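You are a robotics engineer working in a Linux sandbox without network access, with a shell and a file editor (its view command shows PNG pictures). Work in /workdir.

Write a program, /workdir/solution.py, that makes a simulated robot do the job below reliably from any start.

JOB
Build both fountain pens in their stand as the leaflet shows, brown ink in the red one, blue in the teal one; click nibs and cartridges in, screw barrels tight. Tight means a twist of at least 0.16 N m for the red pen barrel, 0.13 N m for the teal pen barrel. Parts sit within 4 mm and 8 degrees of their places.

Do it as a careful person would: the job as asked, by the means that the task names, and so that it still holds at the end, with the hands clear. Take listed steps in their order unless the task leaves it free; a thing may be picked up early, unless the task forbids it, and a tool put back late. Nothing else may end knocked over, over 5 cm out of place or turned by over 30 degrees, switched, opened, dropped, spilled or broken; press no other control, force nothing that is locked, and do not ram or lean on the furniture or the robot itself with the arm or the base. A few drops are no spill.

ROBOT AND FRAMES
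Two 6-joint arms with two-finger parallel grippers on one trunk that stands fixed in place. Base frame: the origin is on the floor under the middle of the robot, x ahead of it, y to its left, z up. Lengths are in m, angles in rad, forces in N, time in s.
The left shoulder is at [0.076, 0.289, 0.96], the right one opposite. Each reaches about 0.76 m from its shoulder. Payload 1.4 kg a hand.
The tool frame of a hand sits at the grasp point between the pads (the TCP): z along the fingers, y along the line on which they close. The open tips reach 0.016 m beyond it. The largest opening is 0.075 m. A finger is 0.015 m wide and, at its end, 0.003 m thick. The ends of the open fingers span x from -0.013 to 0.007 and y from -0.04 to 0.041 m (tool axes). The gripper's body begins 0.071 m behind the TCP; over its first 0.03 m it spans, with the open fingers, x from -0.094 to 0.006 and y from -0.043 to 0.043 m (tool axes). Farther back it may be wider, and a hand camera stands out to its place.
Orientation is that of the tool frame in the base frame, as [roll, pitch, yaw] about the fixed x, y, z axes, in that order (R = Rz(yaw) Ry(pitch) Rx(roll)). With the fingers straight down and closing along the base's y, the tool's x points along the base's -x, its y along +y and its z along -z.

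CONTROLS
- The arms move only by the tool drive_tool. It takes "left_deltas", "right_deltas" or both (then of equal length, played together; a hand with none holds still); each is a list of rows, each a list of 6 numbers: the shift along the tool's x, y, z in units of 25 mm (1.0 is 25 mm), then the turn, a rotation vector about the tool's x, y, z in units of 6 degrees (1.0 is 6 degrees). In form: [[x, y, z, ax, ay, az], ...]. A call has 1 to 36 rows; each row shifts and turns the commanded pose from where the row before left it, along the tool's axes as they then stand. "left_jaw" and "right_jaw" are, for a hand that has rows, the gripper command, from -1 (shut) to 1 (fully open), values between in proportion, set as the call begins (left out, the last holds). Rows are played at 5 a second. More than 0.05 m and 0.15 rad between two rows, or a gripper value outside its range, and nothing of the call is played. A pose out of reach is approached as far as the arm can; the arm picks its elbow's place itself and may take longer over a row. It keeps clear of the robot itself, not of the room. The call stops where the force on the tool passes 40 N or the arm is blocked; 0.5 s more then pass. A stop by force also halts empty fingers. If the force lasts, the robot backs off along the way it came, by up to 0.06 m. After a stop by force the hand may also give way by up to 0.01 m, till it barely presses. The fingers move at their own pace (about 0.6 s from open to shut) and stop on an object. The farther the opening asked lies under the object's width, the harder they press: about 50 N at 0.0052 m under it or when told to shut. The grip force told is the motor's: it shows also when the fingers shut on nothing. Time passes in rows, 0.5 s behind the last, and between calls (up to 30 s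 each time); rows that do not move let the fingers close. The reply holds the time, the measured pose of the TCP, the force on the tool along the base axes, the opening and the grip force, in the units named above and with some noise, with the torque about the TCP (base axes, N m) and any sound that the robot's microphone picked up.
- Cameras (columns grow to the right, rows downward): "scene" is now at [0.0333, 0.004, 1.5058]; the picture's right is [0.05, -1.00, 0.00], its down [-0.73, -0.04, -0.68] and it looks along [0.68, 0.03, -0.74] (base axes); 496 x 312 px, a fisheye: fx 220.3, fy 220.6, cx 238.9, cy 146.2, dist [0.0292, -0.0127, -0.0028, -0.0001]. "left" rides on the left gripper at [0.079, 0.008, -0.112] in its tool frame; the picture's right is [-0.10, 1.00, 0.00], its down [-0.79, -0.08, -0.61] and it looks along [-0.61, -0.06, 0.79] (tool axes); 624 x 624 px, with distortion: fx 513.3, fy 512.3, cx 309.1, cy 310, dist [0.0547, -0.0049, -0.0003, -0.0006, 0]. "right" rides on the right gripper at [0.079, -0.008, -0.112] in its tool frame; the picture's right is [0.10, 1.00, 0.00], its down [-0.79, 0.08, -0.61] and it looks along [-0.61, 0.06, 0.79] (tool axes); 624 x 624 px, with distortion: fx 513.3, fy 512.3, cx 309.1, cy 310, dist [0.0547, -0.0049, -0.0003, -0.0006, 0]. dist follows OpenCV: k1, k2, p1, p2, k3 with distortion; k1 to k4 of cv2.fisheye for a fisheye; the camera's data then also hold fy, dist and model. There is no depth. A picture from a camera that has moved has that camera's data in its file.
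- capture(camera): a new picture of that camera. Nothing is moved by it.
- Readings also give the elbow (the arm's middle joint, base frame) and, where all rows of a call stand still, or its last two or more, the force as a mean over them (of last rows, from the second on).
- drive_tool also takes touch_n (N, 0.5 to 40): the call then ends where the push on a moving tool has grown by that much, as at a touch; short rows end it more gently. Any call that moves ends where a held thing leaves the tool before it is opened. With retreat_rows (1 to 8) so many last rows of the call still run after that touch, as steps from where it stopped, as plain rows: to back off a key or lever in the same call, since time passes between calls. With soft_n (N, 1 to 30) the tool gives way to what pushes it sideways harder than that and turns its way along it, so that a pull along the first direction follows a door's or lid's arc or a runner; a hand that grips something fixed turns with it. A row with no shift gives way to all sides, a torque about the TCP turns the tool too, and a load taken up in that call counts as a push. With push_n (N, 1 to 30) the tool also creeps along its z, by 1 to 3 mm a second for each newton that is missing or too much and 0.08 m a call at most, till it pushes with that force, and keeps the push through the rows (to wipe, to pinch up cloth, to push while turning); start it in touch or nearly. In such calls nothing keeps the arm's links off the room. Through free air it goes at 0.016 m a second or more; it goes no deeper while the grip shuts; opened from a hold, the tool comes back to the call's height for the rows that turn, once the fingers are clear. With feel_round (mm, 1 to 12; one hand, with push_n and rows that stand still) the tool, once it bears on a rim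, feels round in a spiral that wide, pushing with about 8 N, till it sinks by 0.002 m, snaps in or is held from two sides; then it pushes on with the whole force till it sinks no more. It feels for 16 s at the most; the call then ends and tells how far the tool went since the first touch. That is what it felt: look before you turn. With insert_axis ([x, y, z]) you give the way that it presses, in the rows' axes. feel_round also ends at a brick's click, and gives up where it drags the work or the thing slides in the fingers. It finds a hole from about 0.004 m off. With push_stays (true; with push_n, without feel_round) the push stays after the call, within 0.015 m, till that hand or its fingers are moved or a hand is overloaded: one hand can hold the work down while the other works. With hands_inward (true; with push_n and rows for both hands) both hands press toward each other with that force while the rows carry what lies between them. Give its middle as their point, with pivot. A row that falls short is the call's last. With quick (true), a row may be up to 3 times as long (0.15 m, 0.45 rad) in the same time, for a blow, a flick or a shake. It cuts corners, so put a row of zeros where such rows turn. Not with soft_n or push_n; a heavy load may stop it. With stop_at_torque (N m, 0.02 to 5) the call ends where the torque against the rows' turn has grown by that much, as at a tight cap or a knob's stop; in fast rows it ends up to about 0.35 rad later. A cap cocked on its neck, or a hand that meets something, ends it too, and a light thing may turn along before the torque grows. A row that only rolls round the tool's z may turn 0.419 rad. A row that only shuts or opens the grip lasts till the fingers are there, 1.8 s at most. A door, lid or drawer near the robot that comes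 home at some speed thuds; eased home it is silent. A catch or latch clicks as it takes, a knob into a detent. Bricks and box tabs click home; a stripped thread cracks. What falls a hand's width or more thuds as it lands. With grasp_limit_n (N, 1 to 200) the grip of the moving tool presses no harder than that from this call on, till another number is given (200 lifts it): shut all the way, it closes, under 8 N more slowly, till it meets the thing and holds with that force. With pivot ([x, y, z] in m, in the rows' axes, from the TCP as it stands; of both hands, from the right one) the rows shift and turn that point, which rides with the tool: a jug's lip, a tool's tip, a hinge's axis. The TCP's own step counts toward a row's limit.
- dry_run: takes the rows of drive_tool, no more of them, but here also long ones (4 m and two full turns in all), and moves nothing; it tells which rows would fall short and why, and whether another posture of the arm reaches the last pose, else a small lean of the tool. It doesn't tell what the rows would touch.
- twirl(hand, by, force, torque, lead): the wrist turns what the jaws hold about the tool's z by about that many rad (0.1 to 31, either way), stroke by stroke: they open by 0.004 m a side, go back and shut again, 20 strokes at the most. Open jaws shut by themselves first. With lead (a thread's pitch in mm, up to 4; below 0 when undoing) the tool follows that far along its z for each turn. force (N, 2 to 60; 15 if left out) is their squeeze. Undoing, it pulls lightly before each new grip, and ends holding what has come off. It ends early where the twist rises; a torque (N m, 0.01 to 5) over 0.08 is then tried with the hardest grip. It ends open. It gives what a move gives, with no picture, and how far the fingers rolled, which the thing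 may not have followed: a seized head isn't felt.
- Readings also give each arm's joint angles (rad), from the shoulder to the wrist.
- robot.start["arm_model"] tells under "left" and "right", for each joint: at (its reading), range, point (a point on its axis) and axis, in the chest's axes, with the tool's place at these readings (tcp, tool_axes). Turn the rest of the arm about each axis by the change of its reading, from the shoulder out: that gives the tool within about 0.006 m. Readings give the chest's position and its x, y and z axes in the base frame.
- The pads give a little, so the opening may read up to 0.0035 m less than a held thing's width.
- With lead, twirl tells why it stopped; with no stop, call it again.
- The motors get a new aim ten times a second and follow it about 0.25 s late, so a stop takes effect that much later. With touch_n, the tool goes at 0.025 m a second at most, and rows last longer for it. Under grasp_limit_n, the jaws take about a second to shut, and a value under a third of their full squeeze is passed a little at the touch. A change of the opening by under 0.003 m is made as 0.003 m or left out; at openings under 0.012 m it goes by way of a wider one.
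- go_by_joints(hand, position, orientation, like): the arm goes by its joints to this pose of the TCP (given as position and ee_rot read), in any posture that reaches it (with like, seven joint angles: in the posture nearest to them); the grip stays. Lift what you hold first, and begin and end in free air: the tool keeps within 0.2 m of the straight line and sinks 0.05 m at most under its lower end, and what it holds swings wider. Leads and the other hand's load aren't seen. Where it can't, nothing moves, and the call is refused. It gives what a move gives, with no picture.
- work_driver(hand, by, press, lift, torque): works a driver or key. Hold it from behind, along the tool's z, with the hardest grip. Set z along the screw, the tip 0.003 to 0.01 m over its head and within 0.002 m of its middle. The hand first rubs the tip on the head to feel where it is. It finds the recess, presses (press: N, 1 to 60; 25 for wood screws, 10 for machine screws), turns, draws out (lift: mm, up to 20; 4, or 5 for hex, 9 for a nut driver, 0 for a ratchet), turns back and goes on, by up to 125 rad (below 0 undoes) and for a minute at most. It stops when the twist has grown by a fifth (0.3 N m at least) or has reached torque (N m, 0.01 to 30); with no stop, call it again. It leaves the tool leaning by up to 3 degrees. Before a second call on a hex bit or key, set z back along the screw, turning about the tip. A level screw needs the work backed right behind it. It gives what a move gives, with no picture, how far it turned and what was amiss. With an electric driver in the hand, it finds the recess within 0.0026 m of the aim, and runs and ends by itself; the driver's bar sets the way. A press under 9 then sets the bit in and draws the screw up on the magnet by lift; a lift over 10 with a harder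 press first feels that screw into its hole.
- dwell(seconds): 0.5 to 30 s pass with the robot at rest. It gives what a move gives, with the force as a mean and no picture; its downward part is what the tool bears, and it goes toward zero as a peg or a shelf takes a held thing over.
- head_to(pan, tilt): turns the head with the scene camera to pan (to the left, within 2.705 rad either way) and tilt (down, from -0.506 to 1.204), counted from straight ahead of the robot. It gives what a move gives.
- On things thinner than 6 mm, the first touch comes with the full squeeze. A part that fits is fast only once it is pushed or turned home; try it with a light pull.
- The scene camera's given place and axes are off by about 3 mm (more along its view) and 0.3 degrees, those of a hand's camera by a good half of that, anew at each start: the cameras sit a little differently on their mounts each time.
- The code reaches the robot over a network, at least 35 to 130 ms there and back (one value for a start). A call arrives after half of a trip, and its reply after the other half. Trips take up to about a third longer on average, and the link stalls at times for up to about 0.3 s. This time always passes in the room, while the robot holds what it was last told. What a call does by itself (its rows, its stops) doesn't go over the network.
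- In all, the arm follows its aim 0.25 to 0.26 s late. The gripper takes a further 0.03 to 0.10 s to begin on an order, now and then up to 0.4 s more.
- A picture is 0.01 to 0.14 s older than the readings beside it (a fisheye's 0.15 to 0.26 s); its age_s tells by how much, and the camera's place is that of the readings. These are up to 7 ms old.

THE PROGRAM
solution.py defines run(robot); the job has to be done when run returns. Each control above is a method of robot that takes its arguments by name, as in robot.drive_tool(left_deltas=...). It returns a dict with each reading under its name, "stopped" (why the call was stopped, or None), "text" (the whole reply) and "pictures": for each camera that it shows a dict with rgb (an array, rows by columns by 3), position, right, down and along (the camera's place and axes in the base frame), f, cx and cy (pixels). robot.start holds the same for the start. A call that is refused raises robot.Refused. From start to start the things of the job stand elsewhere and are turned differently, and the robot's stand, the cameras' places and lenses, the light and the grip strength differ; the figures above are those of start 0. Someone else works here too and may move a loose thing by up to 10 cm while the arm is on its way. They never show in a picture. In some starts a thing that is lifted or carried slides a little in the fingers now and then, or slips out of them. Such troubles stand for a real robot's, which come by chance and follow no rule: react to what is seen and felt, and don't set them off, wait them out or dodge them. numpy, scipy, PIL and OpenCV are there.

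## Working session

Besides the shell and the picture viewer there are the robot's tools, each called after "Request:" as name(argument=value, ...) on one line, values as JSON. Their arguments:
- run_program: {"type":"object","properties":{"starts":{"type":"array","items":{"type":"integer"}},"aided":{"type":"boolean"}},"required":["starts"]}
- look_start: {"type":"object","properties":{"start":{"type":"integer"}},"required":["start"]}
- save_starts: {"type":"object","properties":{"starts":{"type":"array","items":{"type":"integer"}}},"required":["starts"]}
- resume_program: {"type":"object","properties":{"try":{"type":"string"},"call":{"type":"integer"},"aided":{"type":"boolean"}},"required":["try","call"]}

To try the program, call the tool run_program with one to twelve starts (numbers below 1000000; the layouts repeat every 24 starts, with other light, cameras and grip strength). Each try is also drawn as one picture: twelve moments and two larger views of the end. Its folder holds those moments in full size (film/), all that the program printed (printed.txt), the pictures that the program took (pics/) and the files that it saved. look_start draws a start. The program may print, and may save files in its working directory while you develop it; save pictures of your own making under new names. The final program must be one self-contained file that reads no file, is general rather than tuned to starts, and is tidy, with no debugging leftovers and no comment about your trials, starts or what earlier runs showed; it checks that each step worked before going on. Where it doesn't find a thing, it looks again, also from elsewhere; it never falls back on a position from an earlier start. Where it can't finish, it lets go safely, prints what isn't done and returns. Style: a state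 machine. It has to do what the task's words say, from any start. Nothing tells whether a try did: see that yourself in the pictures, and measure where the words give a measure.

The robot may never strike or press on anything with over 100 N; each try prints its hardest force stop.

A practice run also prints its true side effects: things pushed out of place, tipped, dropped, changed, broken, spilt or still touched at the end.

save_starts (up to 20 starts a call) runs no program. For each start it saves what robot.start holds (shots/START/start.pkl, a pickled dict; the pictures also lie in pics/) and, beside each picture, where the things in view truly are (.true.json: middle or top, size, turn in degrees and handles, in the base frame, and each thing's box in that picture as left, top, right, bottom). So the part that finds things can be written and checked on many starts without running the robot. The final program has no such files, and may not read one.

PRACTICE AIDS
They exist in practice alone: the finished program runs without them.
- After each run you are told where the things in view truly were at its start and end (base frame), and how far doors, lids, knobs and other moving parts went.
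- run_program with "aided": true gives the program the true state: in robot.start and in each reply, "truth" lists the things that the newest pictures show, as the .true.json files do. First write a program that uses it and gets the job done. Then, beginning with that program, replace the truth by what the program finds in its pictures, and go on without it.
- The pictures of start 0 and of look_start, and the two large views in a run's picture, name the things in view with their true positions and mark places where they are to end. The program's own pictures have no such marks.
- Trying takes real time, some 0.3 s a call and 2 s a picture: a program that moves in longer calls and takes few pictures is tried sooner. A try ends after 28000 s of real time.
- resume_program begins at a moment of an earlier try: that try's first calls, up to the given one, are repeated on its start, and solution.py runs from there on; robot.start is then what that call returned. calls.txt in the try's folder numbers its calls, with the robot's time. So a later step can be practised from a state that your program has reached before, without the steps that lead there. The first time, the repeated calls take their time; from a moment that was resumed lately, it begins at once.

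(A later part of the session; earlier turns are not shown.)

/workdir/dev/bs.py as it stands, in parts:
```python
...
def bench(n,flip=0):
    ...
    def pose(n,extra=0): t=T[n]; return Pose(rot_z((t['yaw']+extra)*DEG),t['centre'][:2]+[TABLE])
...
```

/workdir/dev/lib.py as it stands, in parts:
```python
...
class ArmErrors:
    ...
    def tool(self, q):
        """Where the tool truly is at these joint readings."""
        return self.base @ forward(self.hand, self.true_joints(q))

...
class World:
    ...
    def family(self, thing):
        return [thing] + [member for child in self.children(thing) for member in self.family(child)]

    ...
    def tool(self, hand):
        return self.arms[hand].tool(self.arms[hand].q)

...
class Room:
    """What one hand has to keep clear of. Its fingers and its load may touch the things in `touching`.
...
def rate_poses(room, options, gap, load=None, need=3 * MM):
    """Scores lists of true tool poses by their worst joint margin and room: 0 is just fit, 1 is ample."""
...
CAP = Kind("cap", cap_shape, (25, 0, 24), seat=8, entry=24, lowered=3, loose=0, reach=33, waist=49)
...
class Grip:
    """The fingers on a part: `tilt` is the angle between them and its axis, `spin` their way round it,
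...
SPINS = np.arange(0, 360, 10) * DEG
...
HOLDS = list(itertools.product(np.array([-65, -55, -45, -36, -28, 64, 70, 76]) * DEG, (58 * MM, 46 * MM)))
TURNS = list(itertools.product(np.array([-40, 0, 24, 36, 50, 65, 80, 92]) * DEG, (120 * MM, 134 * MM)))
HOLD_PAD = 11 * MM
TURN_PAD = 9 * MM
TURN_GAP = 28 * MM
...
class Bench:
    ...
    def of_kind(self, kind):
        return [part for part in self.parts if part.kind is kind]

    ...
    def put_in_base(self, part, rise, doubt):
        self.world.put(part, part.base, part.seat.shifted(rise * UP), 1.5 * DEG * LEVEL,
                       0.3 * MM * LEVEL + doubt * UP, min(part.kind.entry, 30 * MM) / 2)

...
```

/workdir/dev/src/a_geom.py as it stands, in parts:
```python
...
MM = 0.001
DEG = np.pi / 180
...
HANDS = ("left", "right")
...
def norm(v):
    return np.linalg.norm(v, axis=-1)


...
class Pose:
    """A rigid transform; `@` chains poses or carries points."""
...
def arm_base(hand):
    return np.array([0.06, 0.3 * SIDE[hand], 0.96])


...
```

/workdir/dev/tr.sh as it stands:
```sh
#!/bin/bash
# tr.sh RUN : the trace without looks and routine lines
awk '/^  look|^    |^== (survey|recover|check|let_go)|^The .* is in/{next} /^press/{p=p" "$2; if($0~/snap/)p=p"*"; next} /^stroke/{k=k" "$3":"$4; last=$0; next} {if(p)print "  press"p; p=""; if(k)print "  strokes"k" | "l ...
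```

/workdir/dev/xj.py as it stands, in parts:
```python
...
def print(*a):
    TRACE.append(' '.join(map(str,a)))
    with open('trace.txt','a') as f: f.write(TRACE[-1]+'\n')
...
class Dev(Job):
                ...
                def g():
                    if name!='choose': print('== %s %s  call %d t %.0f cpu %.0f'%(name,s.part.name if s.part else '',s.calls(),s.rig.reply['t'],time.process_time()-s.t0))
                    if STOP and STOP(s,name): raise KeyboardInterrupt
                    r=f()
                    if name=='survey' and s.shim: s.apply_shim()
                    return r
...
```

```bash
cd /workdir/dev; cat src/h_grips.py src/f1_plan.py
```

```text
# ---------------------------------------------------------------------------------------------
# Grips
# ---------------------------------------------------------------------------------------------

FINGERTIP = mirrored([(7, 0, 16), (7, 2.8, 16), (-5, 0, 16), (-5, 2.8, 16)], 1)


def is_lying(pose):
    return abs(pose.axis[2]) < 0.5


def trued(pose):
    """The same round part with its x down if it lies, or ahead if it stands."""
    across = unit(np.cross(pose.axis, -UP if is_lying(pose) else EX))
    return Pose(np.array([np.cross(across, pose.axis), across, pose.axis]).T, pose.p)


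class Grip:
    """The fingers on a part: `tilt` is the angle between them and its axis, `spin` their way round it,
    and the axis passes between the pads at this height of the part, `pad` beyond the TCP.
    A lying part may be taken askew; it then swings into line as the fingers shut."""

    def __init__(self, hand, tilt, spin, height, pad=0.0, skew=0.0):
        self.hand, self.tilt, self.spin, self.height, self.pad, self.skew = hand, tilt, spin, height, pad, skew
        self.on_part = Pose(rot_x(-skew) @ tool_axes(spin, tilt), height * UP) @ Pose(p=-pad * UP)

    def tool(self, part_pose, back=0.0):
        tool = trued(part_pose) @ self.on_part
        return Pose(tool.R, tool.along(-back))

    def spun(self, spin):
        return Grip(self.hand, self.tilt, spin, self.height, self.pad)

    def raised(self, height):
        return Grip(self.hand, self.tilt, self.spin, self.height + height, self.pad)

    def part_in_tool(self):
        return self.tool(Pose()).inv()


def lying_grip(hand, shape, tilt, lean, height, skew=0.0):
    """A grip whose shut fingertips end just over the table, or None if they would hardly pass the axis."""
    spin = lean + (np.pi if tilt < 0 else 0)
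    tool = Grip(hand, tilt, spin, height).tool(lying_pose(np.zeros(3), 0, 0))
    radius = shape.radius_at(np.array([height]))[0]
    tips = FINGERTIP + [0, radius, 0]
    lowest = (tool @ np.vstack([tips, tips * [1, -1, 1]]))[:, 2].min()
    pad = max(2 * MM, (lowest + shape.radius - 0.7 * MM) / tool.axis[2])
    return Grip(hand, tilt, spin, height, pad, skew) if pad < 15.5 * MM - 0.3 * radius else None


def standing_grip(hand, tilt, spin, reach, pad=10 * MM):
    """A grip whose fingertips come down to this height of the part."""
    lowest = (FINGERTIP[:, 0] * np.sin(tilt) + (FINGERTIP[:, 2] - pad) * np.cos(tilt)).max()
    return Grip(hand, tilt, spin, reach + lowest, pad)


def carrying(held, target, spin):
    """The tool pose that brings a round part, held at this pose in the fingers, to the target."""
    R = tool_axes(0, np.arctan2(-held.axis[0], -held.axis[2]))
    R = trued(target).R @ rot_z(spin) @ rot_between(R @ held.axis, UP) @ R
    return Pose(R, target.p - R @ held.p)


def opening_for(part):
    return 2 * part.shape.radius + (13 if part.parent is None else 16) * MM


def sink(arm, tool):
    """How far the aim leads the tool for each newton that it presses down with."""
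    return (jacobian(arm.hand, arm.joints_at(tool), tool.p)[2] ** 2 / STIFFNESS).sum()


SPINS = np.arange(0, 360, 10) * DEG
STANDING_TILTS = np.array([20, 30, 10, 40, 0, 50, 60, -20, -35, -50]) * DEG
LYING_TILTS = np.array([55, 60, 65, 70, -55, -60, -65, -70, -75]) * DEG
STEEP_TILTS = np.outer([1, -1], np.arange(50, 131, 10)).ravel() * DEG
LEANS = np.array([0, 8, -8, 16, -16, 24, -24]) * DEG
SKEWS = np.array([0, 15, -15, 30, -30]) * DEG
SEAT_ROOM = 0.02
PRESS_DIP = 0.045
HANDY_SPOT = np.array([0.36, 0, TABLE])


def placing_spin(world, hand, part, held):
    """The score and the spin of the best way to bring a part, held at this pose in the fingers, to its seat."""
    if (held.inv() @ (12 * MM * UP))[2] < part.kind.reach - 7 * MM:
        return -np.inf, 0.0
    places = [part.place(world, rise) for rise in (part.kind.lowered, part.kind.entry + SEAT_ROOM)]
    options = [[carrying(held, place, spin) for place in places] for spin in SPINS]
    options = [tools + [tools[0] @ Pose(p=-0.035 * UP)] for tools in options]
    room = Room(world, hand, [part, part.cap.base] + world.family(part.cap), without_other_arm=True,
                dip=PRESS_DIP * (part.kind is INK))
    scores = rate_poses(room, options, 2 * part.shape.radius + 10 * MM, [(part.shape, held)])
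    if part.kind is INK:
        scores -= [150 * sink(room.arm, tools[0]) - 0.4 if np.isfinite(score) else 0 for score, tools in zip(scores, options)]
    return scores.max(), SPINS[scores.argmax()]


def rate_grips(world, part, grips, poses, lift=0.0):
    """Scores grips of one hand, each on the part at its own pose."""
    lying = is_lying(poses[0])
    in_base = part.parent is part.base
    touching = [part] if lying else [part, part.parent] + in_base * world.family(part.cap)
    room = Room(world, grips[0].hand, touching, without_other_arm=True, on_table=lying, dip=PRESS_DIP * in_base)
    options = [[grip.tool(pose), grip.tool(pose, 0.025), grip.tool(pose, 0.06), grip.tool(pose).shifted(lift * UP)]
               for grip, pose in zip(grips, poses)]
    scores = rate_poses(room, options, opening_for(part), [])
    return scores - [0.8 * abs(np.sin(grip.spin)) + abs(grip.skew) + 20 * abs(grip.height - part.kind.waist) if lying
                     else 0.4 * abs(grip.tilt - 20 * DEG) for grip in grips]


def grips_for(part, hand, pose, tilt, awkward=False):
    if not is_lying(pose):
        return [standing_grip(hand, tilt, spin, part.kind.reach) for spin in SPINS]
    heights = [part.kind.waist] + awkward * [0.55 * part.shape.length, 0.9 * part.shape.length]
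    grips = [lying_grip(hand, part.shape, tilt, *way) for way in itertools.product(LEANS, heights, SKEWS if awkward else [0])]
    return [grip for grip in grips if grip]


def best_grips(world, part, tilts, lift=0.0, awkward=False):
    """For each hand and tilt that will do, the score and the best grip on the part where it is."""
    pose, found = world.pose(part), []
    for hand, tilt in itertools.product(HANDS, tilts):
        grips = grips_for(part, hand, pose, tilt, awkward) if norm(pose.p - arm_base(hand)) < 0.8 else []
        if grips:
            scores = rate_grips(world, part, grips, [pose] * len(grips), lift)
            found.append((scores.max(), grips[scores.argmax()]))
    return [(score, grip) for score, grip in found if np.isfinite(score)]


def ranked(pairs):
    return [item for score, item in sorted(pairs, key=lambda pair: -pair[0]) if np.isfinite(score)]


def fetching_grips(world, part):
    """Grips on a part with which it can also be put in its place, the best first."""
    tilts = LYING_TILTS if is_lying(world.pose(part)) else STANDING_TILTS
    return ranked((score + placing_spin(world, grip.hand, part, grip.part_in_tool())[0], grip)
                  for score, grip in best_grips(world, part, tilts, lift=0.04))


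def moving_grips(world, part):
    """Grips on a lying part that will do to lay it down elsewhere, the best first."""
    found = best_grips(world, part, STEEP_TILTS, 0.04)
    if not any(score > 0.4 for score, grip in found):
        found = best_grips(world, part, STEEP_TILTS, 0.04, awkward=True)
    return ranked((score - 0.5 * abs(np.cos(grip.tilt)), grip) for score, grip in found)


def pressing_grips(world, part):
    """Grips on a part that stands in its base, those that can press hardest first."""
    return ranked((score - 300 * sink(world.arms[grip.hand], grip.tool(world.pose(part))), grip)
                  for score, grip in best_grips(world, part, STANDING_TILTS))


def grip_on(part):
    """The grip in which a held part is, as it would be if the part lay level on the table."""
    held = part.local
    height = -held.p[0] / held.axis[0] if abs(held.axis[0]) > 0.2 else part.kind.waist
    tilt = np.arctan2(-held.axis[0], -held.axis[2])
    return Grip(part.parent, tilt, np.pi if tilt < 0 else 0, height, held.along(height)[2])


def laying_poses(world, part, spots):
    """Where to lay a held part down, so that a grip for putting it in is then to be had."""
    poses = [lying_pose(spot + part.shape.radius * UP, part.kind.waist, direction)
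             for spot in spots for direction in np.arange(0, 360, 20) * DEG]
    if not poses:
        return []
    scores = rate_grips(world, part, [grip_on(part)] * len(poses), poses)
    poses, scores = [pose for pose, score in zip(poses, scores) if np.isfinite(score)], scores[np.isfinite(scores)]
    then = np.full(len(poses), -np.inf)
    for hand, tilt in itertools.product(HANDS, LYING_TILTS if poses else []):
        for after in grips_for(part, hand, poses[0], tilt)[:1]:
            placing = placing_spin(world, hand, part, after.part_in_tool())[0]
            if np.isfinite(placing):
                then = np.maximum(then, placing + rate_grips(world, part, [after] * len(poses), poses))
    return ranked(zip(scores + np.maximum(2 * then, -2) - [norm(pose.p - HANDY_SPOT) for pose in poses], poses))


# Screwing takes both hands, since the pen turns freely in its socket. These are the tilts and the heights
# over the cap's foot of the hand that holds and of the hand that turns.
HOLDS = list(itertools.product(np.array([-65, -55, -45, -36, -28, 64, 70, 76]) * DEG, (58 * MM, 46 * MM)))
TURNS = list(itertools.product(np.array([-40, 0, 24, 36, 50, 65, 80, 92]) * DEG, (120 * MM, 134 * MM)))
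HOLD_PAD = 11 * MM
TURN_PAD = 9 * MM
TURN_GAP = 28 * MM


def hand_points(gap, fine):
    points = [piece.skin(3 * MM) if fine else piece.wire(7 * MM) for piece in FINGERS[1]]
    finger = np.vstack(points) + gap / 2 * EY
    body = [piece.skin(5 * MM) if fine else piece.wire(12 * MM) for piece in PALM + CAMERA_BODY]
    return np.vstack([finger, finger * [1, -1, 1]] + body)


@functools.cache
def room_between_hands():
    """The room between the hands for each hold, each turning grip and each spin of one against the other."""
    trees = [cKDTree(hand_points(gap, True)) for gap in (15 * MM, TURN_GAP)]
    wires = [hand_points(gap, False) for gap in (TURN_GAP, 15 * MM)]
    table = np.zeros((len(HOLDS), len(TURNS), len(SPINS)))
    for (i, hold), (j, turn), k in itertools.product(enumerate(HOLDS), enumerate(TURNS), range(len(SPINS) // 2 + 1)):
        between = (Grip(None, hold[0], 0, hold[1], HOLD_PAD).part_in_tool()
                   @ Grip(None, turn[0], SPINS[k], turn[1], TURN_PAD).tool(Pose()))
        table[i, j, k] = table[i, j, -k] = min(
            (np.minimum(tree.query(pose @ wire, distance_upper_bound=0.02)[0], 0.02) - 0.03 * norm(wire)).min()
            for tree, wire, pose in zip(trees, wires, (between, between.inv())))
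    return table


class Screwing:
    """A grip that holds the cap, one that turns the barrel, the angle of a stroke, and what the strokes have felt."""

    def __init__(self, hold, turn, angle):
        self.hold, self.turn, self.angle = hold, turn.raised(-NIB.seat - BARREL.seat), angle
        self.squeeze, self.idle_twist, self.twists = 30, 0.0, []

    def stroke(self, barrel, end=None):
        """The tool poses of a stroke, in which the barrel may be eased from its pose to another."""
        start, end = (Pose(p=pose.along(self.turn.height) - self.turn.height * UP) for pose in (barrel, end or barrel))
        return [self.turn.spun(self.turn.spin - share * self.angle).tool(start.toward(end, min(1, 2 * share)))
                for share in np.linspace(0, 1, int(self.angle / (6 * DEG)) + 1)]

    def forearms_clear(self, world, pen):
        holder, turner = world.arms[self.hold.hand], world.arms[self.turn.hand]
        holding = holder, holder.joints_at(self.hold.tool(pen))
        turning = [(turner, turner.joints_at(tool)) for tool in self.stroke(pen.shifted((NIB.seat + BARREL.seat) * UP))[::2]]
        return all(room_between(arm_balls(*one), arm_balls(*other, True)) > 0.025
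                   for turn in turning for one, other in ((holding, turn), (turn, holding)))

    def felt(self, twist):
        self.twists.append(twist)
        if twist > 0.11:
            self.squeeze += 5

    def is_tight(self, needed):
        """Two strokes well over the twist that is needed, or, if the fingers give no more, four safely over it."""
        last = ([0] * 4 + self.twists)[:-5:-1]
        return min(last[:2]) > 1.4 * needed or (self.squeeze > 65 and min(last) > 1.1 * needed)


def screwing_plans(world, cap):
    """Ways to screw the barrel onto the pen with this cap, the best first."""
    pen = Pose(p=world.pose(cap).p)
    plans = []
    for hand in HANDS:
        holds = [Grip(hand, tilt, spin, height, HOLD_PAD) for tilt, height in HOLDS for spin in SPINS]
        turns = [Grip(OTHER[hand], tilt, spin, height, TURN_PAD) for tilt, height in TURNS for spin in SPINS]
        hold_scores, turn_scores = (
            rate_poses(Room(world, grips[0].hand, world.family(cap), without_other_arm=True),
                       [[grip.tool(pen), grip.tool(pen, 0.04)] for grip in grips], TURN_GAP, [], need=MM)
            for grips in (holds, turns))
        for i in np.flatnonzero(hold_scores > 0):
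            between = np.roll(room_between_hands()[i // len(SPINS)], i % len(SPINS), 1)
            worst = np.minimum(turn_scores.reshape(between.shape), (between - 2 * MM) / (10 * MM))
            worst = np.minimum(worst, min(hold_scores[i], 0.8))
            for steps in range(1, 11):
                worst = np.minimum(worst, np.roll(worst, 1, 1))
                if steps >= 2 and worst.max() > 0:
                    score = worst.max() + 0.1 * hold_scores[i] - 1.6 / steps
                    plans.append((score, Screwing(holds[i], turns[worst.argmax()], steps * SPINS[1])))
    return list(itertools.islice((plan for plan in ranked(plans) if plan.forearms_clear(world, pen)), 20))
# ---------------------------------------------------------------------------------------------
# Keeping clear
# ---------------------------------------------------------------------------------------------

FINGER_WIRE = np.unique(np.vstack([piece.wire(0.02) for piece in FINGERS[1]]).round(5), axis=0)
BODY_WIRE = np.vstack([piece.wire(0.04) for piece in PALM + CAMERA_BODY])
HAND_BALLS = np.array([(0, 0, -5, 22), (-12, 0, -30, 35), (-15, 0, -68, 52), (-65, 0, -68, 52),
                       (-48, 0, -120, 44), (30, 0, -121, 22), (87, 0, -123, 32)]) * MM
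LEVER_DOUBT = 0.035
ROBOT_PLATE = Convex(box_corners((-0.1, 0.168), (-0.5, 0.5), (0.77, 0.868)))


def arm_balls(arm, q, with_hand=False):
    """Balls around the forearm and the wrist, for true joint angles."""
    tool, points, axes = arm_chain(arm.hand, q)
    forearm = np.linspace(points[2], points[3], 6)
    motor = points[4] + np.outer([0, 0.04, 0.07], SIDE[arm.hand] * axes[4])
    hand = HAND_BALLS if with_hand else HAND_BALLS[:0]
    return arm.base @ np.vstack([forearm, motor, tool @ hand[:, :3]]), np.r_[[0.045] * 6, [0.036] * 3, hand[:, 3]]


def room_between(balls, others):
    return (norm(balls[0][:, None] - others[0]) - balls[1][:, None] - others[1]).min(initial=1.0)


def arms_apart(world, hand, tools):
    """Whether the other arm, where it is, is well away from these poses of a hand."""
    arm, other = world.arms[hand], world.arms[OTHER[hand]]
    there = arm_balls(other, other.true_joints(other.q), True)
    return all(room_between(arm_balls(arm, q, True), there) > 0.04 for q in map(arm.joints_at, tools) if q is not None)


class Room:
    """What one hand has to keep clear of. Its fingers and its load may touch the things in `touching`.
    Even its aim, which lies `dip` lower while it presses, must stay off the robot's own plate."""

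    def __init__(self, world, hand, touching=(), without_other_arm=False, on_table=False, dip=0.0):
        self.world, self.hand, self.arm, self.on_table, self.dip = world, hand, world.arms[hand], on_table, dip
        carried = [thing for part in world.things if part.parent == hand for thing in world.family(part)]
        self.load = [(thing.shape, world.tool(hand).inv() @ world.pose(thing)) for thing in carried]
        self.solids = [(thing.shape, world.pose(thing), thing in touching)
                       for thing in world.things if thing not in carried]
        self.solids += [(shape, pose, False) for shape, pose in world.scenery]
        balls = [(pose @ shape.balls()[0], shape.balls()[1], np.full(len(shape.balls()[1]), touch))
                 for shape, pose, touch in self.solids]
        self.other = (np.zeros((0, 3)), np.zeros(0))
        if not without_other_arm:
            other = world.arms[OTHER[hand]]
            self.other = arm_balls(other, other.true_joints(other.q), True)
        balls.append((*self.other, np.zeros(len(self.other[1]), bool)))
        self.centres, self.radii, self.touch = (np.concatenate(column) for column in zip(*balls))

    def clearance(self, tools, gap, load=None, most=0.06):
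        """The least room around the hand at each pose, less an allowance far from the fingertips."""
        R, p = np.array([tool.R for tool in tools]), np.array([tool.p for tool in tools])
        fingers = FINGER_WIRE + [0, gap / 2, 0]
        own = np.vstack([fingers, fingers * [1, -1, 1], BODY_WIRE])
        points = own @ R.transpose(0, 2, 1) + p[:, None]
        if self.on_table:
            points[:, own[:, 2] > -0.02, 2] = np.maximum(points[:, own[:, 2] > -0.02, 2], TABLE + 0.018)
        room = self.outside(points, LEVER_DOUBT * norm(own), False)

        middle = p + R @ [0, 0, -0.09]
        near = norm(self.centres - np.clip(self.centres, middle.min(0), middle.max(0))) < 0.15 + most + self.radii
        if near.any():
            local = (self.centres[near] - p[:, None]) @ R
            size = self.radii[near] + LEVER_DOUBT * norm(local)
            for piece in PALM + CAMERA_BODY:
                room = np.minimum(room, (piece.distance(local) - size).min(1))
            local[..., 1] = np.abs(local[..., 1]) - gap / 2
            for piece in FINGERS[1]:
                room = np.minimum(room, (piece.distance(local) - size + self.touch[near]).min(1))

        for shape, pose in self.load if load is None else load:
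            centres = (pose @ shape.balls()[0]) @ R.transpose(0, 2, 1) + p[:, None]
            room = np.minimum(room, self.outside(centres, shape.balls()[1], True))
        return np.minimum(room, most)

    def outside(self, points, radii, is_load):
        """For each set of balls, how far it is from the table, the big things and, for a load, the parts."""
        room = np.minimum(points[..., 2] - TABLE + (is_load and self.on_table), ROBOT_PLATE.distance(points - self.dip * UP))
        for shape, pose, touch in self.solids:
            if not touch if is_load else isinstance(shape, Convex):
                room = np.minimum(room, shape.distance(pose.inv() @ points))
        return (room - radii).min(1)

    def arm_clearance(self, q):
        """The room around the forearm and the wrist, for true joint angles."""
        centres, radii = arm_balls(self.arm, q)
        return min(self.outside(centres[None], radii, False)[0], room_between((centres, radii), self.other))

    def path_clearance(self, path, gap):
        """The room at each of these joint readings."""
        true = [self.arm.true_joints(q) for q in path]
        return np.minimum(self.clearance([self.arm.base @ forward(self.hand, q) for q in true], gap),
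                          [self.arm_clearance(q) for q in true])


def joint_line(start, end, step=0.05):
    count = int(np.abs((end - start) * [1, 1, 1, 0.6, 0.6, 0.4]).sum() / step) + 1
    return list(np.linspace(start, end, count + 1)[1:])


def plan_route(room, goal, gap, margin=0.02):
    """Joint readings that lead to the goal readings with room to spare, or None."""
    world, hand = room.world, room.hand
    start = room.arm.q
    ends = [forward(hand, start), forward(hand, goal)]
    end_room = room.path_clearance([start, goal], gap)

    def free(a, b):
        path = joint_line(a, b, 0.035)
        tools = [forward(hand, q) for q in path]
        allowed = margin
        for end, given in zip(ends, end_room):
            away = np.array([norm(tool.p - end.p) + 0.1 * norm(vec_of(tool.R.T @ end.R)) for tool in tools])
            allowed = np.minimum(allowed, given - MM + 0.15 * away)
        return (room.path_clearance(path, gap) >= allowed).all()

    def raised(end, height):
        return inverse(hand, end.shifted(height * UP + 0.4 * height * unit(arm_base(hand) - end.p) * [1, 1, 0]))

    def detours():
        yield []
        for height in (0.03, 0.06, 0.1, 0.15):
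            a, b = (raised(end, height) for end in ends)
            yield from ([a], [b], [a, b])
        for _ in range(60):
            a, b = (inverse(hand, end.shifted(world.random.uniform([-0.08, -0.08, 0], [0.03, 0.08, 0.15])))
                    for end in ends)
            yield [a, b]
            yield [a, parked(hand), b]

    for vias in detours():
        corners = [start] + vias + [goal]
        legs = list(zip(corners, corners[1:]))
        if all(joint_margin(q) > 0.03 for q in vias) and all(free(a, b) for a, b in legs):
            return [q for a, b in legs for q in joint_line(a, b, 0.09)]
    return None


def parked(hand):
    return inverse(hand, Pose(tool_axes(0, 10 * DEG), [0.27, 0.42 * SIDE[hand], 1.0]))


def rate_poses(room, options, gap, load=None, need=3 * MM):
    """Scores lists of true tool poses by their worst joint margin and room: 0 is just fit, 1 is ample."""
    arm = room.arm
    scores = np.full(len(options), -np.inf)
    for i, tools in enumerate(options):
        if all(joint_margin(arm.joints_at(tool)) > 0 for tool in tools):
            scores[i] = (min(joint_margin(arm.read_joints(tool)) for tool in tools) - 0.07) / 0.16
    fit = np.flatnonzero(scores > 0)
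    if len(fit):
        clear = room.clearance([tool for i in fit for tool in options[i]], gap, load, most=0.03)
        scores[fit] = np.minimum(scores[fit], (clear.reshape(len(fit), -1).min(1) - need) / (10 * MM))
    for i in np.flatnonzero(scores > 0):
        scores[i] = min(scores[i], room.arm_clearance(arm.joints_at(options[i][0])) / 0.02)
    return np.where(scores > 0, np.minimum(scores, 1) + 0.05 * np.minimum(scores, 2), -np.inf)


def viewpoints(world, hand, targets, merit, distances=(0.2, 0.25, 0.32), margin=0.02):
    """Tool poses from which the hand's camera sees the target points, the best first.
    `merit` rates the camera's line of sight."""
    middle = np.mean(targets, axis=0)
    mount = world.arms[hand].mount
    sight = mount.R @ unit([0, -0.22, 1])
    tools, scores = [], []
    for heading, tilt, distance in itertools.product(range(-135, 136, 15), (-10, 5, 20, 35, 48), distances):
        R = tool_axes(heading * DEG, tilt * DEG)
        tools.append(Pose(R, middle - R @ (mount.p + distance * sight)))
        scores.append(merit(R @ sight) - 4 * distance)
    scores = scores + 0.5 * rate_poses(Room(world, hand), [[tool] for tool in tools], FULL_GAP, need=margin)
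    solids = world.solids(hand, without=hand)
    for i in np.argsort(-scores)[:40]:
        eye = tools[i] @ mount.p
        depth = cast_all(solids, eye, unit(targets - eye))[0]
        scores[i] += 10 - 3 * np.mean(depth < norm(targets - eye) - 0.02)
    return [tools[i] for i in np.argsort(-scores)[:40] if np.isfinite(scores[i])]
```

```bash
cd /workdir/dev; sed -n 75,144p src/g_find.py; cat pl.py sim.py; ./tr.sh 021_start2 420 | tail -22
```

```text
        return Pattern([hidden[ConvexHull(hidden[:, :2]).vertices]], self.colours, self.marks).fitted(view, eye, pose)


def on_leaflet(*corners):
    """From mm to the right of the page's middle and up from its foot."""
    return np.array([(-96.5 + 0.5 * up, -right, 0.866 * up) for right, up in corners]) * MM


STAND_PATTERN = BlockPattern(STAND, [GREY, BLACK],
                             [(circle([x, 0, STAND.height], 0.012, 0.01)[0], colour) for colour, x in SOCKET_X.items()])
HOLDER_PATTERN = BlockPattern(HOLDER, [WOOD, BROWN, GOLD], (), range(0, 180, 10))
LEAFLET_PATTERN = Pattern([on_leaflet((52, 39), (52, 102), (190, 102), (190, 39)),
                           on_leaflet((-89, 33), (-70, 70), (30, 57), (13, 20)),
                           on_leaflet((-201, 186), (-187, 214), (-109, 205), (-124, 175))],
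                          [GREY, BLACK], yaws=range(-80, 81, 4))


def lying_pose(point, height, direction):
    """A part that lies level with this height of its axis at the point; its own x points down."""
    axis = np.array([np.cos(direction), np.sin(direction), 0])
    return Pose(np.array([-UP, np.cross(axis, -UP), axis]).T, point - height * axis)


def likeness(view, eye, shape, poses, lowest=4 * MM):
    """For each pose, how much more the part's colours show on it, from this height up, than beside it."""
    z = np.linspace(lowest, shape.length - 2 * MM, 14)
    radius, colours = shape.radius_at(z), shape.colour_at(z)
    axes = np.array([pose.axis for pose in poses])[:, None]
    on = np.array([pose.p for pose in poses])[:, None] + z[:, None] * axes
    across = unit(np.cross(on - eye.p, axes))
    front = np.cross(across, axes) * radius[:, None]
    pixel = norm(on - eye.p)[..., None] / view.focal[0]
    beside = across * (radius[:, None] + np.maximum(3 * MM, 1.6 * pixel))

    def shown(points):
        uv = view.pixels(eye.inv() @ points)
        dark = (colours == BLACK) | (colours == HIDDEN)
        return view.shows(np.where(dark, BLACK, colours), uv) + dark * view.shows(np.full(len(z), GREY), uv)

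    return (shown(on + front) - (shown(on + beside) + shown(on - beside)) / 2).mean(1)


def spot_lying(world, view, part):
    """The likeliest pose of a part that lies on the table or on a block, and its likeness."""
    eye, shape = world.eye(view), part.shape
    mask = (view.likely[part.colour] > 0.4).astype(np.uint8)
    count, _, stats, middles = cv2.connectedComponentsWithStats(mask)
    solids = [(solid, pose) for solid, pose in world.solids(view.camera) if solid is not shape]
    z = np.linspace(0, shape.length, 63)
    height = z[shape.colour_at(z) == part.colour].mean()
    best = (0.0, None)
    for i in 1 + np.argsort(-stats[1:, cv2.CC_STAT_AREA])[:25]:
        ray = eye.R @ view.rays(middles[i])[0]
        depth, colour, index = (a[0] for a in cast_all(solids, eye.p, ray[None]))
        if ray[2] > -0.1 or colour == part.colour or colour == HIDDEN:
            continue
        levels = [TABLE] + ([TABLE + solids[index][0].height] if index >= 0 and colour in (WOOD, GREY) else [])
        for level in levels:
            distance = (level + shape.radius - eye.p[2]) / ray[2]
            area = stats[i, cv2.CC_STAT_AREA] * (distance / view.focal[0]) ** 2
            if distance > depth + 0.02 or norm(eye.p + distance * ray - part.cap.place(world).p) > 0.5:
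                continue
            if not 0.08 < area / shape.area_of(part.colour) < 5:
                continue
            poses = [lying_pose(eye.p + distance * ray, height + shift, direction)
                     for direction in np.arange(0, 360, 5) * DEG for shift in np.array([-6, -3, 0, 3, 6]) * MM]
            scores = likeness(view, eye, shape, poses)
            if scores.max() > best[0]:
                best = (scores.max(), poses[scores.argmax()])
    return best
import os; os.environ['OMP_NUM_THREADS']='1'
from bs import *
import sys,time
for n in map(int,sys.argv[1:]):
    w,b,T=bench(n); s='%2d'%n; b.overview=None
    order=sorted(b.parts,key=lambda p:((CAP,NIB,INK,BARREL).index(p.kind),-(b.stand.local@p.cap.seat.p)[0]))
    for p in order:
        s+=' |'+p.name[0]+p.kind.name[0].upper()
        if p.local is not None:
            g=fetching_grips(w,p); s+=' '+(gs(g[0]) if g else 'mv' if p.kind is NIB and moving_grips(w,p) else '**NONE**')
        b.put_in_base(p,0,0)
        if p.kind is NIB:
            g=pressing_grips(w,p); s+=' p:'+(gs(g[0]) if g else '**NONE**')
        if p.kind is BARREL:
            g=screwing_plans(w,p.cap); s+=' s:'+('%s,%s,%d(%d)'%(gs(g[0].hold),gs(g[0].turn),round(g[0].angle/DEG),len(g)) if g else '**NONE**')
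    print(s,flush=True)
import pickle,json,glob
from lib import *
np.set_printoptions(precision=3,suppress=True,linewidth=170)
def truth(n):
    T={}
    for f in sorted(glob.glob(f'/workdir/shots/{n}/pics/*.true.json')):
        for t in json.load(open(f))['things']: T[t['name']+(('L' if t['centre'][1]>0.05 else 'R') if 'holder' in t['name'] else '')]=t
    if n<12:
        import d16
        for k,t in d16.get(n)[2].items(): T.setdefault(k,t)
    import os
    if os.path.exists('leaf.pkl'): T.setdefault('pen leaflet',pickle.load(open('leaf.pkl','rb'))[n])
    return T
MOUNTS={h:Pose(np.array([[-.1*SIDE[h],1,0],[-.79,-.08*SIDE[h],-.61],[-.61,-.06*SIDE[h],.79]]).T,[.079,.008*SIDE[h],-.112]) for h in HANDS}
def world(n,home=()):
    T=truth(n); w=World(MOUNTS); P={}
    for h in HANDS: w.joints_read(h,parked(h))
    def pose(n,extra=0): t=T[n]; return Pose(rot_z((t['yaw']+extra)*DEG),t['centre'][:2]+[TABLE])
    P['stand']=Thing('stand',STAND); w.put(P['stand'],None,pose('pen stand',180),0,0)
    if 'pen leaflet' in T: w.scenery.append((LEAFLET,pose('pen leaflet',90)))
    for c,ink,k in((RED,BLUE,'L'),(TEAL,BROWN,'R')):
        P['nib',c]=Thing('nib',nib_shape(c),c)
        if 'pen part holder'+k not in T: print('no holder',n,k); T['pen part holder'+k]={'centre':[.45,.25 if k=='L' else -.2,0],'yaw':0}
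        ho=Thing('holder'+k,HOLDER); w.put(ho,None,pose('pen part holder'+k),0,0); w.put(Thing('peg',PEG),ho,BARREL.slot,0,0); P[ho.name]=ho
        for kk,col,sh,x,z in(('ink',ink,cartridge_shape(ink),-25,34),('cap',c,cap_shape(c),25,24),('barrel',c,barrel_shape(c),75,46)):
            P[kk,col]=Thing(kk,sh,col); w.put(P[kk,col],ho,Pose(p=[x*MM,0,z*MM]),0,0)
    for k,c in home:
        pen={BROWN:RED,BLUE:TEAL}.get(c,c)
        par,p={'cap':(P['stand'],[SOCKET_X[pen],0,8*MM]),'nib':(P['cap',pen],[0,0,21*MM]),'ink':(P['nib',pen],[0,0,.051]),'barrel':(P['nib',pen],[0,0,52*MM])}[k]
        w.put(P[k,c],par,Pose(p=p),0,0)
    return w,P,T
ALL=[(k,c) for k in('cap','nib') for c in(RED,TEAL)]+[('ink',BROWN),('ink',BLUE),('barrel',RED),('barrel',TEAL)]
insert red nib @99 ; lowered [ 0.49 -0.37  9.24] ; check red nib [0.02 0.03 0.39]
press red nib @123 ;   press 5 9 13* ; check red nib [ 0.18  0.17 -1.06]
pick teal nib @144
insert teal nib @154 ; lowered [-0.8  -0.61 16.94] ; check teal nib [ 0.33 -0.08  0.54]
press teal nib @181 ;   press 5 9 13* ; check teal nib [ 0.57  0.06 -0.48]
pick brown ink @198
insert brown ink @208 ; lowered [0.87 1.6  7.75]
press brown ink @222 ;   press 5 9 13* ; check brown ink [ 0.31 -0.    0.27]
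pick blue ink @231
insert blue ink @243 ; lowered [ 0.96 -1.38  5.99]
press blue ink @260 ;   press 5 9 13* ; check blue ink [-0.19  0.14  0.64]
pick red barrel @269
insert red barrel @283 ; lowered [ 4.12 -0.47 10.91] ; lowered [14.22 -4.52 38.96] ; lowered [ 4.63  0.18 11.17] ; lowered [ 0.19 -0.42  3.7 ] ; check red barrel [ 0.28 -0.27  3.63]
hold red barrel @330 ; plan left -55.0 70.0 0.046 80.0 80.0 0.062 100.0 ; red barrel: the stand is not where it was ; check red barrel [ 0.32 -0.25  3.6 ]
hold red barrel @344 ; plan left -55.0 70.0 0.058 80.0 80.0 0.062 100.0 ; red barrel: the left arm does not reach that far ; check red barrel [ 0.39 -0.19  3.63]
hold red barrel @358 ; plan left -36.0 80.0 0.058 80.0 80.0 0.062 90.0
reach red barrel @367 ;   strokes 30:0.030 30:0.025 30:0.025 30:0.030 30:0.023 30:0.024 30:0.012 30:0.056 30:0.040 30:0.017 30:0.040 35:0.251 40:0.161 45:0.326 50:0.458 | stroke 15 50 0.458  0.9416748762720584 1.0115450080619421 ; The red barrel took a twist of 0.46 N m. ; check red barrel [ 0.08 -0.28  1.23]
pick teal barrel @495
insert teal barrel @510 ; lowered [ 0.21  2.19 10.74] ; check teal barrel [ 0.08 -0.62  3.14]
hold teal barrel @527 ; plan left -55.0 70.0 0.058 50.0 110.0 0.062 80.0
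reach teal barrel @541 ;   strokes 30:0.058 30:0.035 30:0.017 30:0.017 30:0.041 30:0.035 30:0.033 30:0.038 30:0.026 30:0.023 30:0.004 30:-0.003 30:0.036 35:0.383 40:0.379 | stroke 15 40 0.379  1.2195613849441678 1.4140865247525192 ; The teal barrel took a twist of 0.38 N m. ; check teal barrel [0.2  0.33 1.36]
finish  @662 ; Both pens are built.
```

```bash
cd /workdir/dev; sed -n 95,189p src/a_geom.py; cat bs.py; (export OMP_NUM_THREADS=1; time (python pl.py $(seq 0 11) > pl0.txt 2>&1 & python pl.py $(seq 12 23) > pl1.txt 2>&1; wait)); cat pl0.txt pl1.txt | sed 's/|[a-z]C [^|]*//g' | cut -c1-260
```

```text
    def __init__(self, R=None, p=(0, 0, 0)):
        self.R = np.eye(3) if R is None else np.array(R, float)
        self.p = np.array(p, float)

    def __matmul__(self, other):
        if isinstance(other, Pose):
            return Pose(self.R @ other.R, self.R @ other.p + self.p)
        return np.asarray(other, float) @ self.R.T + self.p

    @property
    def axis(self):
        return self.R[:, 2]

    def along(self, z):
        return self.p + z * self.axis

    def inv(self):
        return Pose(self.R.T, -self.R.T @ self.p)

    def shifted(self, v):
        return Pose(self.R, self.p + v)

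    def turned(self, R, about):
        return Pose(R @ self.R, about + R @ (self.p - about))

    def toward(self, other, share):
        turn = rot_vec(share * vec_of(self.R.T @ other.R))
        return Pose(self.R @ turn, self.p + share * (other.p - self.p))


def tool_axes(heading, tilt, lean=0.0):
    """Fingers down with the camera behind them, then tilted to point along the heading."""
    return rot_z(heading) @ rot_x(lean) @ rot_y(np.pi - tilt)


def arm_base(hand):
    return np.array([0.06, 0.3 * SIDE[hand], 0.96])


def arm_chain(hand, q):
    """The tool's pose, and a point and the axis of each joint."""
    s = SIDE[hand]
    R = rot_z(-s * q[0])
    shoulder = arm_base(hand) + 0.02 * R[:, 0]
    pitch = R[:, 1]
    R = R @ rot_y(q[1])
    elbow = shoulder + UPPER_ARM * R[:, 2]
    R = R @ rot_y(q[2] - np.pi / 2)
    knuckle = elbow + R @ FOREARM
    R = R @ rot_y(q[3])
    wrist = knuckle + WRIST_LINK * R[:, 0]
    sway = s * R[:, 2]
    R = R @ rot_z(s * (q[4] - np.pi / 2)) @ rot_x(-s * q[5]) @ rot_y(np.pi / 2)
    points = np.array([arm_base(hand), shoulder, elbow, knuckle, wrist, wrist])
    axes = np.array([-s * UP, pitch, pitch, pitch, sway, -s * R[:, 2]])
    return Pose(R, wrist + R @ WRIST_TO_TCP), points, axes


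def forward(hand, q):
    return arm_chain(hand, q)[0]


def jacobian(hand, q, point):
    """Speed of a point that rides on the tool, and the tool's spin, for each joint."""
    _, points, axes = arm_chain(hand, q)
    return np.vstack([np.cross(axes, point - points).T, axes.T])


def inverse(hand, pose):
    """Joint angles for a tool pose, or None if it is too far away."""
    s = SIDE[hand]
    wrist = pose.p - pose.R @ WRIST_TO_TCP - arm_base(hand)
    yaw = bearing(wrist)
    M = rot_z(-yaw) @ pose.R @ rot_y(-np.pi / 2)
    sway = np.arcsin(np.clip(M[1, 0], -1, 1))
    pitch = np.arctan2(-M[2, 0], M[0, 0])
    N = rot_z(-sway) @ rot_y(-pitch) @ M
    roll = np.arctan2(N[2, 1], N[1, 1])
    r = np.hypot(wrist[0], wrist[1]) - 0.02 - WRIST_LINK * np.cos(pitch)
    z = wrist[2] + WRIST_LINK * np.sin(pitch)
    a, b, d = UPPER_ARM, norm(FOREARM), np.hypot(r, z)
    if not 0.1 < d < a + b - 1e-4:
        return None
    q1 = np.pi / 2 - np.arctan2(z, r) - np.arccos((a * a + d * d - b * b) / (2 * a * d))
    q2 = np.pi - np.arccos((a * a + b * b - d * d) / (2 * a * b)) + np.arctan2(FOREARM[2], FOREARM[0])
    return np.array([-s * yaw, q1, q2, pitch - q1 - q2 + np.pi / 2, np.pi / 2 + s * sway, -s * roll])


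def joint_margin(q):
    """How far the joints are from their nearest end; a straight elbow counts as one."""
    if q is None:
        return -1.0
    return min((q - JOINT_LOW).min(), (JOINT_HIGH - q).min(), 0.5 * (q[2] - JOINT_LOW[2]))


from sim import *
def tn(p): return {'cap':'%s desk pen cap','nib section':'%s nib section','cartridge':'%s ink cartridge','barrel':'%s pen barrel'}[p.kind.name]%COLOUR_NAMES[p.colour]
def bench(n,flip=0):
    T=truth(n); w=World(MOUNTS)
    for h in HANDS: w.joints_read(h,parked(h))
    b=Bench(w)
    def pose(n,extra=0): t=T[n]; return Pose(rot_z((t['yaw']+extra)*DEG),t['centre'][:2]+[TABLE])
    w.put(b.stand,None,pose('pen stand',180),0,0)
    if 'pen leaflet' in T: w.scenery.append((LEAFLET,pose('pen leaflet',90)))
    for ho,k,cs in zip(b.holders,'LR',((RED,BLUE),(TEAL,BROWN))):
        if 'pen part holder'+k not in T: T['pen part holder'+k]={'centre':[.45,.25 if k=='L' else -.2,0],'yaw':0}; print('no holder',k)
        w.put(ho,None,pose('pen part holder'+k),0,0); w.put(Thing('peg',PEG),ho,BARREL.slot,0,0)
        for p in b.parts:
            if p.kind is not NIB and p.colour in cs: p.holder=ho; b.put_in_slot(p,ho)
    for p in b.of_kind(NIB):
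        t=T.get(tn(p))
        if t: w.put(p,None,lying_pose(np.r_[t['centre'][:2],TABLE+.0078],.031,(t['yaw']+(180 if p.colour==TEAL else 90+180*flip))*DEG),0,0)
    return w,b,T
def gs(g): return '%s%d/%d'%(g.hand[0],round(g.tilt/DEG),round(g.spin/DEG)%360)
 0 |rN mv p:l30/320 |tN l60/352 p:r30/30 |rB l30/0 s:l-28/90,r92/50,30(15) |tB r40/0 s:r-36/270,l80/350,30(12)
 1 |rN mv p:l30/310 |tN l70/8 p:l10/330 |rB l30/0 s:l-45/80,r80/90,90(20) |tB r30/0 s:l-36/70,r80/100,100(20)
 2 |rN mv p:r10/0 |tN l-65/172 p:r10/0 |rB l30/0 s:l-55/70,r65/90,80(20) |tB r20/0 s:l-55/60,r50/100,80(20)
 3 |tN l-65/172 p:l10/0 |rN mv p:l20/30 |tB r20/0 s:r-45/290,l80/10,60(20) |rB l20/0 s:l-36/90,r80/90,40(20)
 4 |rN mv p:l20/330 |tN mv p:l10/0 |rB l30/0 s:l-55/80,r65/100,80(20) |tB r20/0 s:l-55/70,r65/110,100(20)
 5 |rN mv p:r20/30 |tN mv p:r10/0 |rB l40/0 s:l-55/80,r80/80,90(20) |tB r20/0 s:r-36/290,l80/0,100(20)
 6 |rN mv p:l20/0 |tN mv p:l20/0 |rB l20/0 s:l-45/70,r80/90,100(20) |tB r20/0 s:r-45/300,l80/10,100(20)
 7 |tN l-65/180 p:l10/330 |rN l-55/180 p:l10/0 |tB r40/0 s:l-36/70,r80/100,100(20) |rB l20/0 s:l-36/90,r80/110,100(20)
 8 |rN mv p:l20/0 |tN l-70/180 p:l10/0 |rB l20/0 s:l-55/80,r80/80,90(20) |tB r20/0 s:l-36/60,r80/90,100(20)
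 9 |tN mv p:l10/320 |rN l65/0 p:l10/0 |tB l30/300 s:l-36/70,r80/70,70(20) |rB l20/0 s:r-36/300,l80/10,100(20)
10 |tN mv p:r20/30 |rN mv p:l20/320 |tB r30/0 s:r-36/270,l80/350,90(20) |rB l30/0 s:l-55/80,r80/50,60(20)
no holder L
11 |tN mv p:l30/340 |rN l65/8 p:r30/10 |tB l40/320 s:l70/270,r65/70,50(5) |rB l40/0 s:l70/270,r50/90,70(20)
12 |rN mv p:l10/0 |tN l-55/180 p:l10/0 |rB l20/0 s:l-45/70,r80/50,60(20) |tB r20/0 s:l-36/60,r80/80,40(20)
13 |tN mv p:r20/0 |rN **NONE** p:r10/0 |tB r20/0 s:r-36/270,l80/340,80(20) |rB l30/0 s:r-36/290,l80/0,100(20)
14 |rN mv p:l10/0 |tN mv p:l20/50 |rB l20/0 s:r-45/300,l65/330,60(20) |tB r20/0 s:r-55/300,l50/320,60(20)
15 |rN r-60/180 p:l30/330 |tN l65/0 p:r20/20 |rB l40/0 s:l-36/90,r80/70,70(20) |tB r30/0 s:r-36/270,l80/0,50(20)
16 |tN l-65/188 p:l10/0 |rN mv p:l20/0 |tB r30/0 s:r-45/300,l80/20,100(20) |rB l20/0 s:r-36/290,l80/330,60(20)
17 |tN l65/0 p:l20/0 |rN r-75/188 p:l20/330 |tB l40/340 s:**NONE** |rB l30/0 s:l70/310,r65/100,40(18)
18 |tN p:r10/0 |rN mv p:r10/0 |tB r20/0 s:l-55/70,r65/100,90(20) |rB l20/0 s:l-55/60,r50/100,80(20)
19 |tN mv p:l10/0 |rN mv p:l10/320 |tB r30/0 s:l-45/70,r80/90,100(20) |rB l20/0 s:r-36/300,l80/10,60(20)
20 |rN r-65/180 p:r10/0 |tN mv p:l10/310 |rB l30/0 s:r-36/270,l80/350,100(20) |tB r20/0 s:l-45/70,r80/40,50(20)
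21 |rN r-65/188 p:l10/0 |tN p:r10/0 |rB l20/0 s:l-36/70,r80/100,100(20) |tB r20/0 s:r-36/300,l80/10,60(20)
22 |tN l65/0 p:l10/340 |rN r-60/180 p:l10/330 |tB r40/0 s:l-36/100,r80/100,90(12) |rB l20/0 s:r-45/290,l80/10,80(20)
23 |rN mv p:r10/0 |tN l70/352 p:r10/30 |rB l20/0 s:l-55/70,r65/80,70(20) |tB r20/0 s:l-55/70,r50/110,70(20)
real	1m41.192s
user	3m15.306s
sys	0m0.579s
```

```bash
cd /workdir/dev; sed -n 1,30p src/a_geom.py; cat > t2.py <<'E'
import os; os.environ['OMP_NUM_THREADS']='1'
from bs import *
for n in (0,11,17,22,15,2):
    w,b,T=bench(n)
    for p in b.parts: b.put_in_base(p,0,0)
    for c in b.of_kind(CAP):
        P=w.pose(c).p; s='%d %s %s r %s'%(n,c.name,P[:2],[round(float(norm((P-arm_base(h))[:2])),3) for h in HANDS])
        pen=Pose(p=P)
        print(s)
        if n in(17,0) and P[0]>.5:
          for h in HANDS:
            for nm,tab,pad in(('hold',HOLDS,HOLD_PAD),('turn',TURNS,TURN_PAD)):
                out=''
                for tilt,height in tab[::2]:
                    grips=[Grip(h,tilt,sp,height,pad) for sp in SPINS]
                    sc=rate_poses(Room(w,h,w.family(c),without_other_arm=True),[[g.tool(pen),g.tool(pen,.04)] for g in grips],TURN_GAP,[],need=MM)
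                    ok=[int(round(sp/DEG)) for sp,x in zip(SPINS,sc) if x>0]
                    if ok: out+=' %d:%s'%(round(tilt/DEG),','.join(str(x//10) for x in ok))
                print('   ',h,nm,out)
E
python t2.py
```

```text
"""Builds two fountain pens in their stand: caps, nib sections, ink cartridges, barrels.

The arms are soft and their readings are degrees off, so everything is done by sight. Shape models
of the things are fitted to the edges in the pictures, and one Kalman filter holds the poses of the
things, the poses of held parts in the fingers and the errors of both arms. A state machine takes
each part through find, pick, (hand over), insert, (screw) and check.
"""
import contextlib
import functools
import itertools

import cv2
import numpy as np
from scipy.spatial import ConvexHull, cKDTree
from scipy.spatial.transform import Rotation

# ---------------------------------------------------------------------------------------------
# Geometry and kinematics
# ---------------------------------------------------------------------------------------------

MM = 0.001
DEG = np.pi / 180
EX, EY, UP = np.eye(3)
HANDS = ("left", "right")
SIDE = {"left": 1, "right": -1}
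OTHER = {"left": "right", "right": "left"}

UPPER_ARM = 0.264
FOREARM = np.array([0.245, 0.0, 0.06])
WRIST_LINK = 0.074
0 red cap [0.575 0.061] r [0.568, 0.629]
    left hold  -55:22 -45:22 -36:9,22 -28:9,22 64:0,1,2,3,4,33,34,35 70:0,1,2,3,4,33,34,35
    left turn  -40:9,22 24:32,33,34,35 36:0,1,2,3,28,29,30,31,32,33,34,35 50:0,1,2,3,4,27,28,29,30,31,32,33,34,35 65:0,1,2,3,4,27,28,29,30,31,32,33,34,35 80:0,1,2,3,4,33,34,35 92:1,2,3
    right hold  64:0,1,2,3,4,5,34,35 70:0,1,2,3,4,34,35
    right turn  50:0,1,2,3,4,5,6,7,8,35 65:0,1,2,3,4,5,34,35 80:0,1,2,3,4,5,34,35 92:0,1,2,3,4,5,34,35
0 teal cap [ 0.573 -0.029] r [0.61, 0.58]
    left hold  64:0,1,31,32,33,34,35 70:0,1,31,32,33,34,35
    left turn  36:30,31,32,33,34,35 50:0,1,2,28,29,30,31,32,33,34,35 65:0,1,2,31,32,33,34,35 80:0,1,2,31,32,33,34,35 92:0,1,31,32,33,34,35
    right hold  -55:14 -45:15 -36:15,27 -28:15,27 64:0,1,32,33,34,35 70:0,1,32,33,34,35
    right turn  -40:15,27 36:0,1,2,3,4,5,6,7,34,35 50:0,1,2,3,4,5,6,7,8,9,33,34,35 65:0,1,2,3,4,5,6,7,8,9,33,34,35 80:0,1,2,32,33,34,35 92:0,33,34,35
no holder L
11 red cap [ 0.547 -0.012] r [0.579, 0.566]
11 teal cap [0.609 0.054] r [0.601, 0.653]
17 red cap [0.534 0.048] r [0.537, 0.588]
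    left hold  -65:22 -55:21,22 -45:21,22 -36:21,22 -28:21,22 64:0,1,2,3,4,30,31,32,33,34,35 70:0,1,2,3,4,30,31,32,33,34,35
    left turn  -40:21,22 24:0,1,2,28,29,30,31,32,33,34,35 36:0,1,2,3,4,27,28,29,30,31,32,33,34,35 50:0,1,2,3,4,26,27,28,29,30,31,32,33,34,35 65:0,1,2,3,4,30,31,32,33,34,35 80:0,1,2,3,4,30,31,32,33,34,35 92:2,3
    right hold  -65:15 -55:15 64:0,1,2,3,4,33,34,35 70:0,1,2,3,4,33,34,35
    right turn  36:0,1,2,3,4,5,6,7,8,35 50:0,1,2,3,4,5,6,7,8,9,34,35 65:0,1,2,3,4,5,6,7,8,9,10,34,35 80:0,1,2,3,4,5,33,34,35 92:0,1,34,35
17 teal cap [0.552 0.136] r [0.519, 0.658]
    left hold  -28:8,9,10 64:0,1,2,3,33,34,35 70:0,1,2,3,33,34,35
    left turn  -40:9,10,22 24:0,1,2,3,4,28,29,30,31,32,33,34,35 36:0,1,2,3,4,5,27,28,29,30,31,32,33,34,35 50:0,1,2,3,4,5,27,28,29,30,31,32,33,34,35 65:0,1,2,3,4,27,28,29,30,31,32,33,34,35 80:0,1,2,3,33,34,35
    right hold  64:0,1,2,3,35 70:0,1,2,3,35
    right turn  50:1,2,3,4,5,6,7 65:0,1,2,3,4,35 80:0,1,2,3,35 92:0,1,2,3,34,35
22 red cap [0.461 0.03 ] r [0.483, 0.519]
22 teal cap [0.501 0.11 ] r [0.481, 0.603]
15 red cap [0.57  0.011] r [0.586, 0.597]
15 teal cap [ 0.564 -0.079] r [0.63, 0.55]
2 red cap [ 0.469 -0.082] r [0.56, 0.463]
2 teal cap [ 0.387 -0.044] r [0.475, 0.415]
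```

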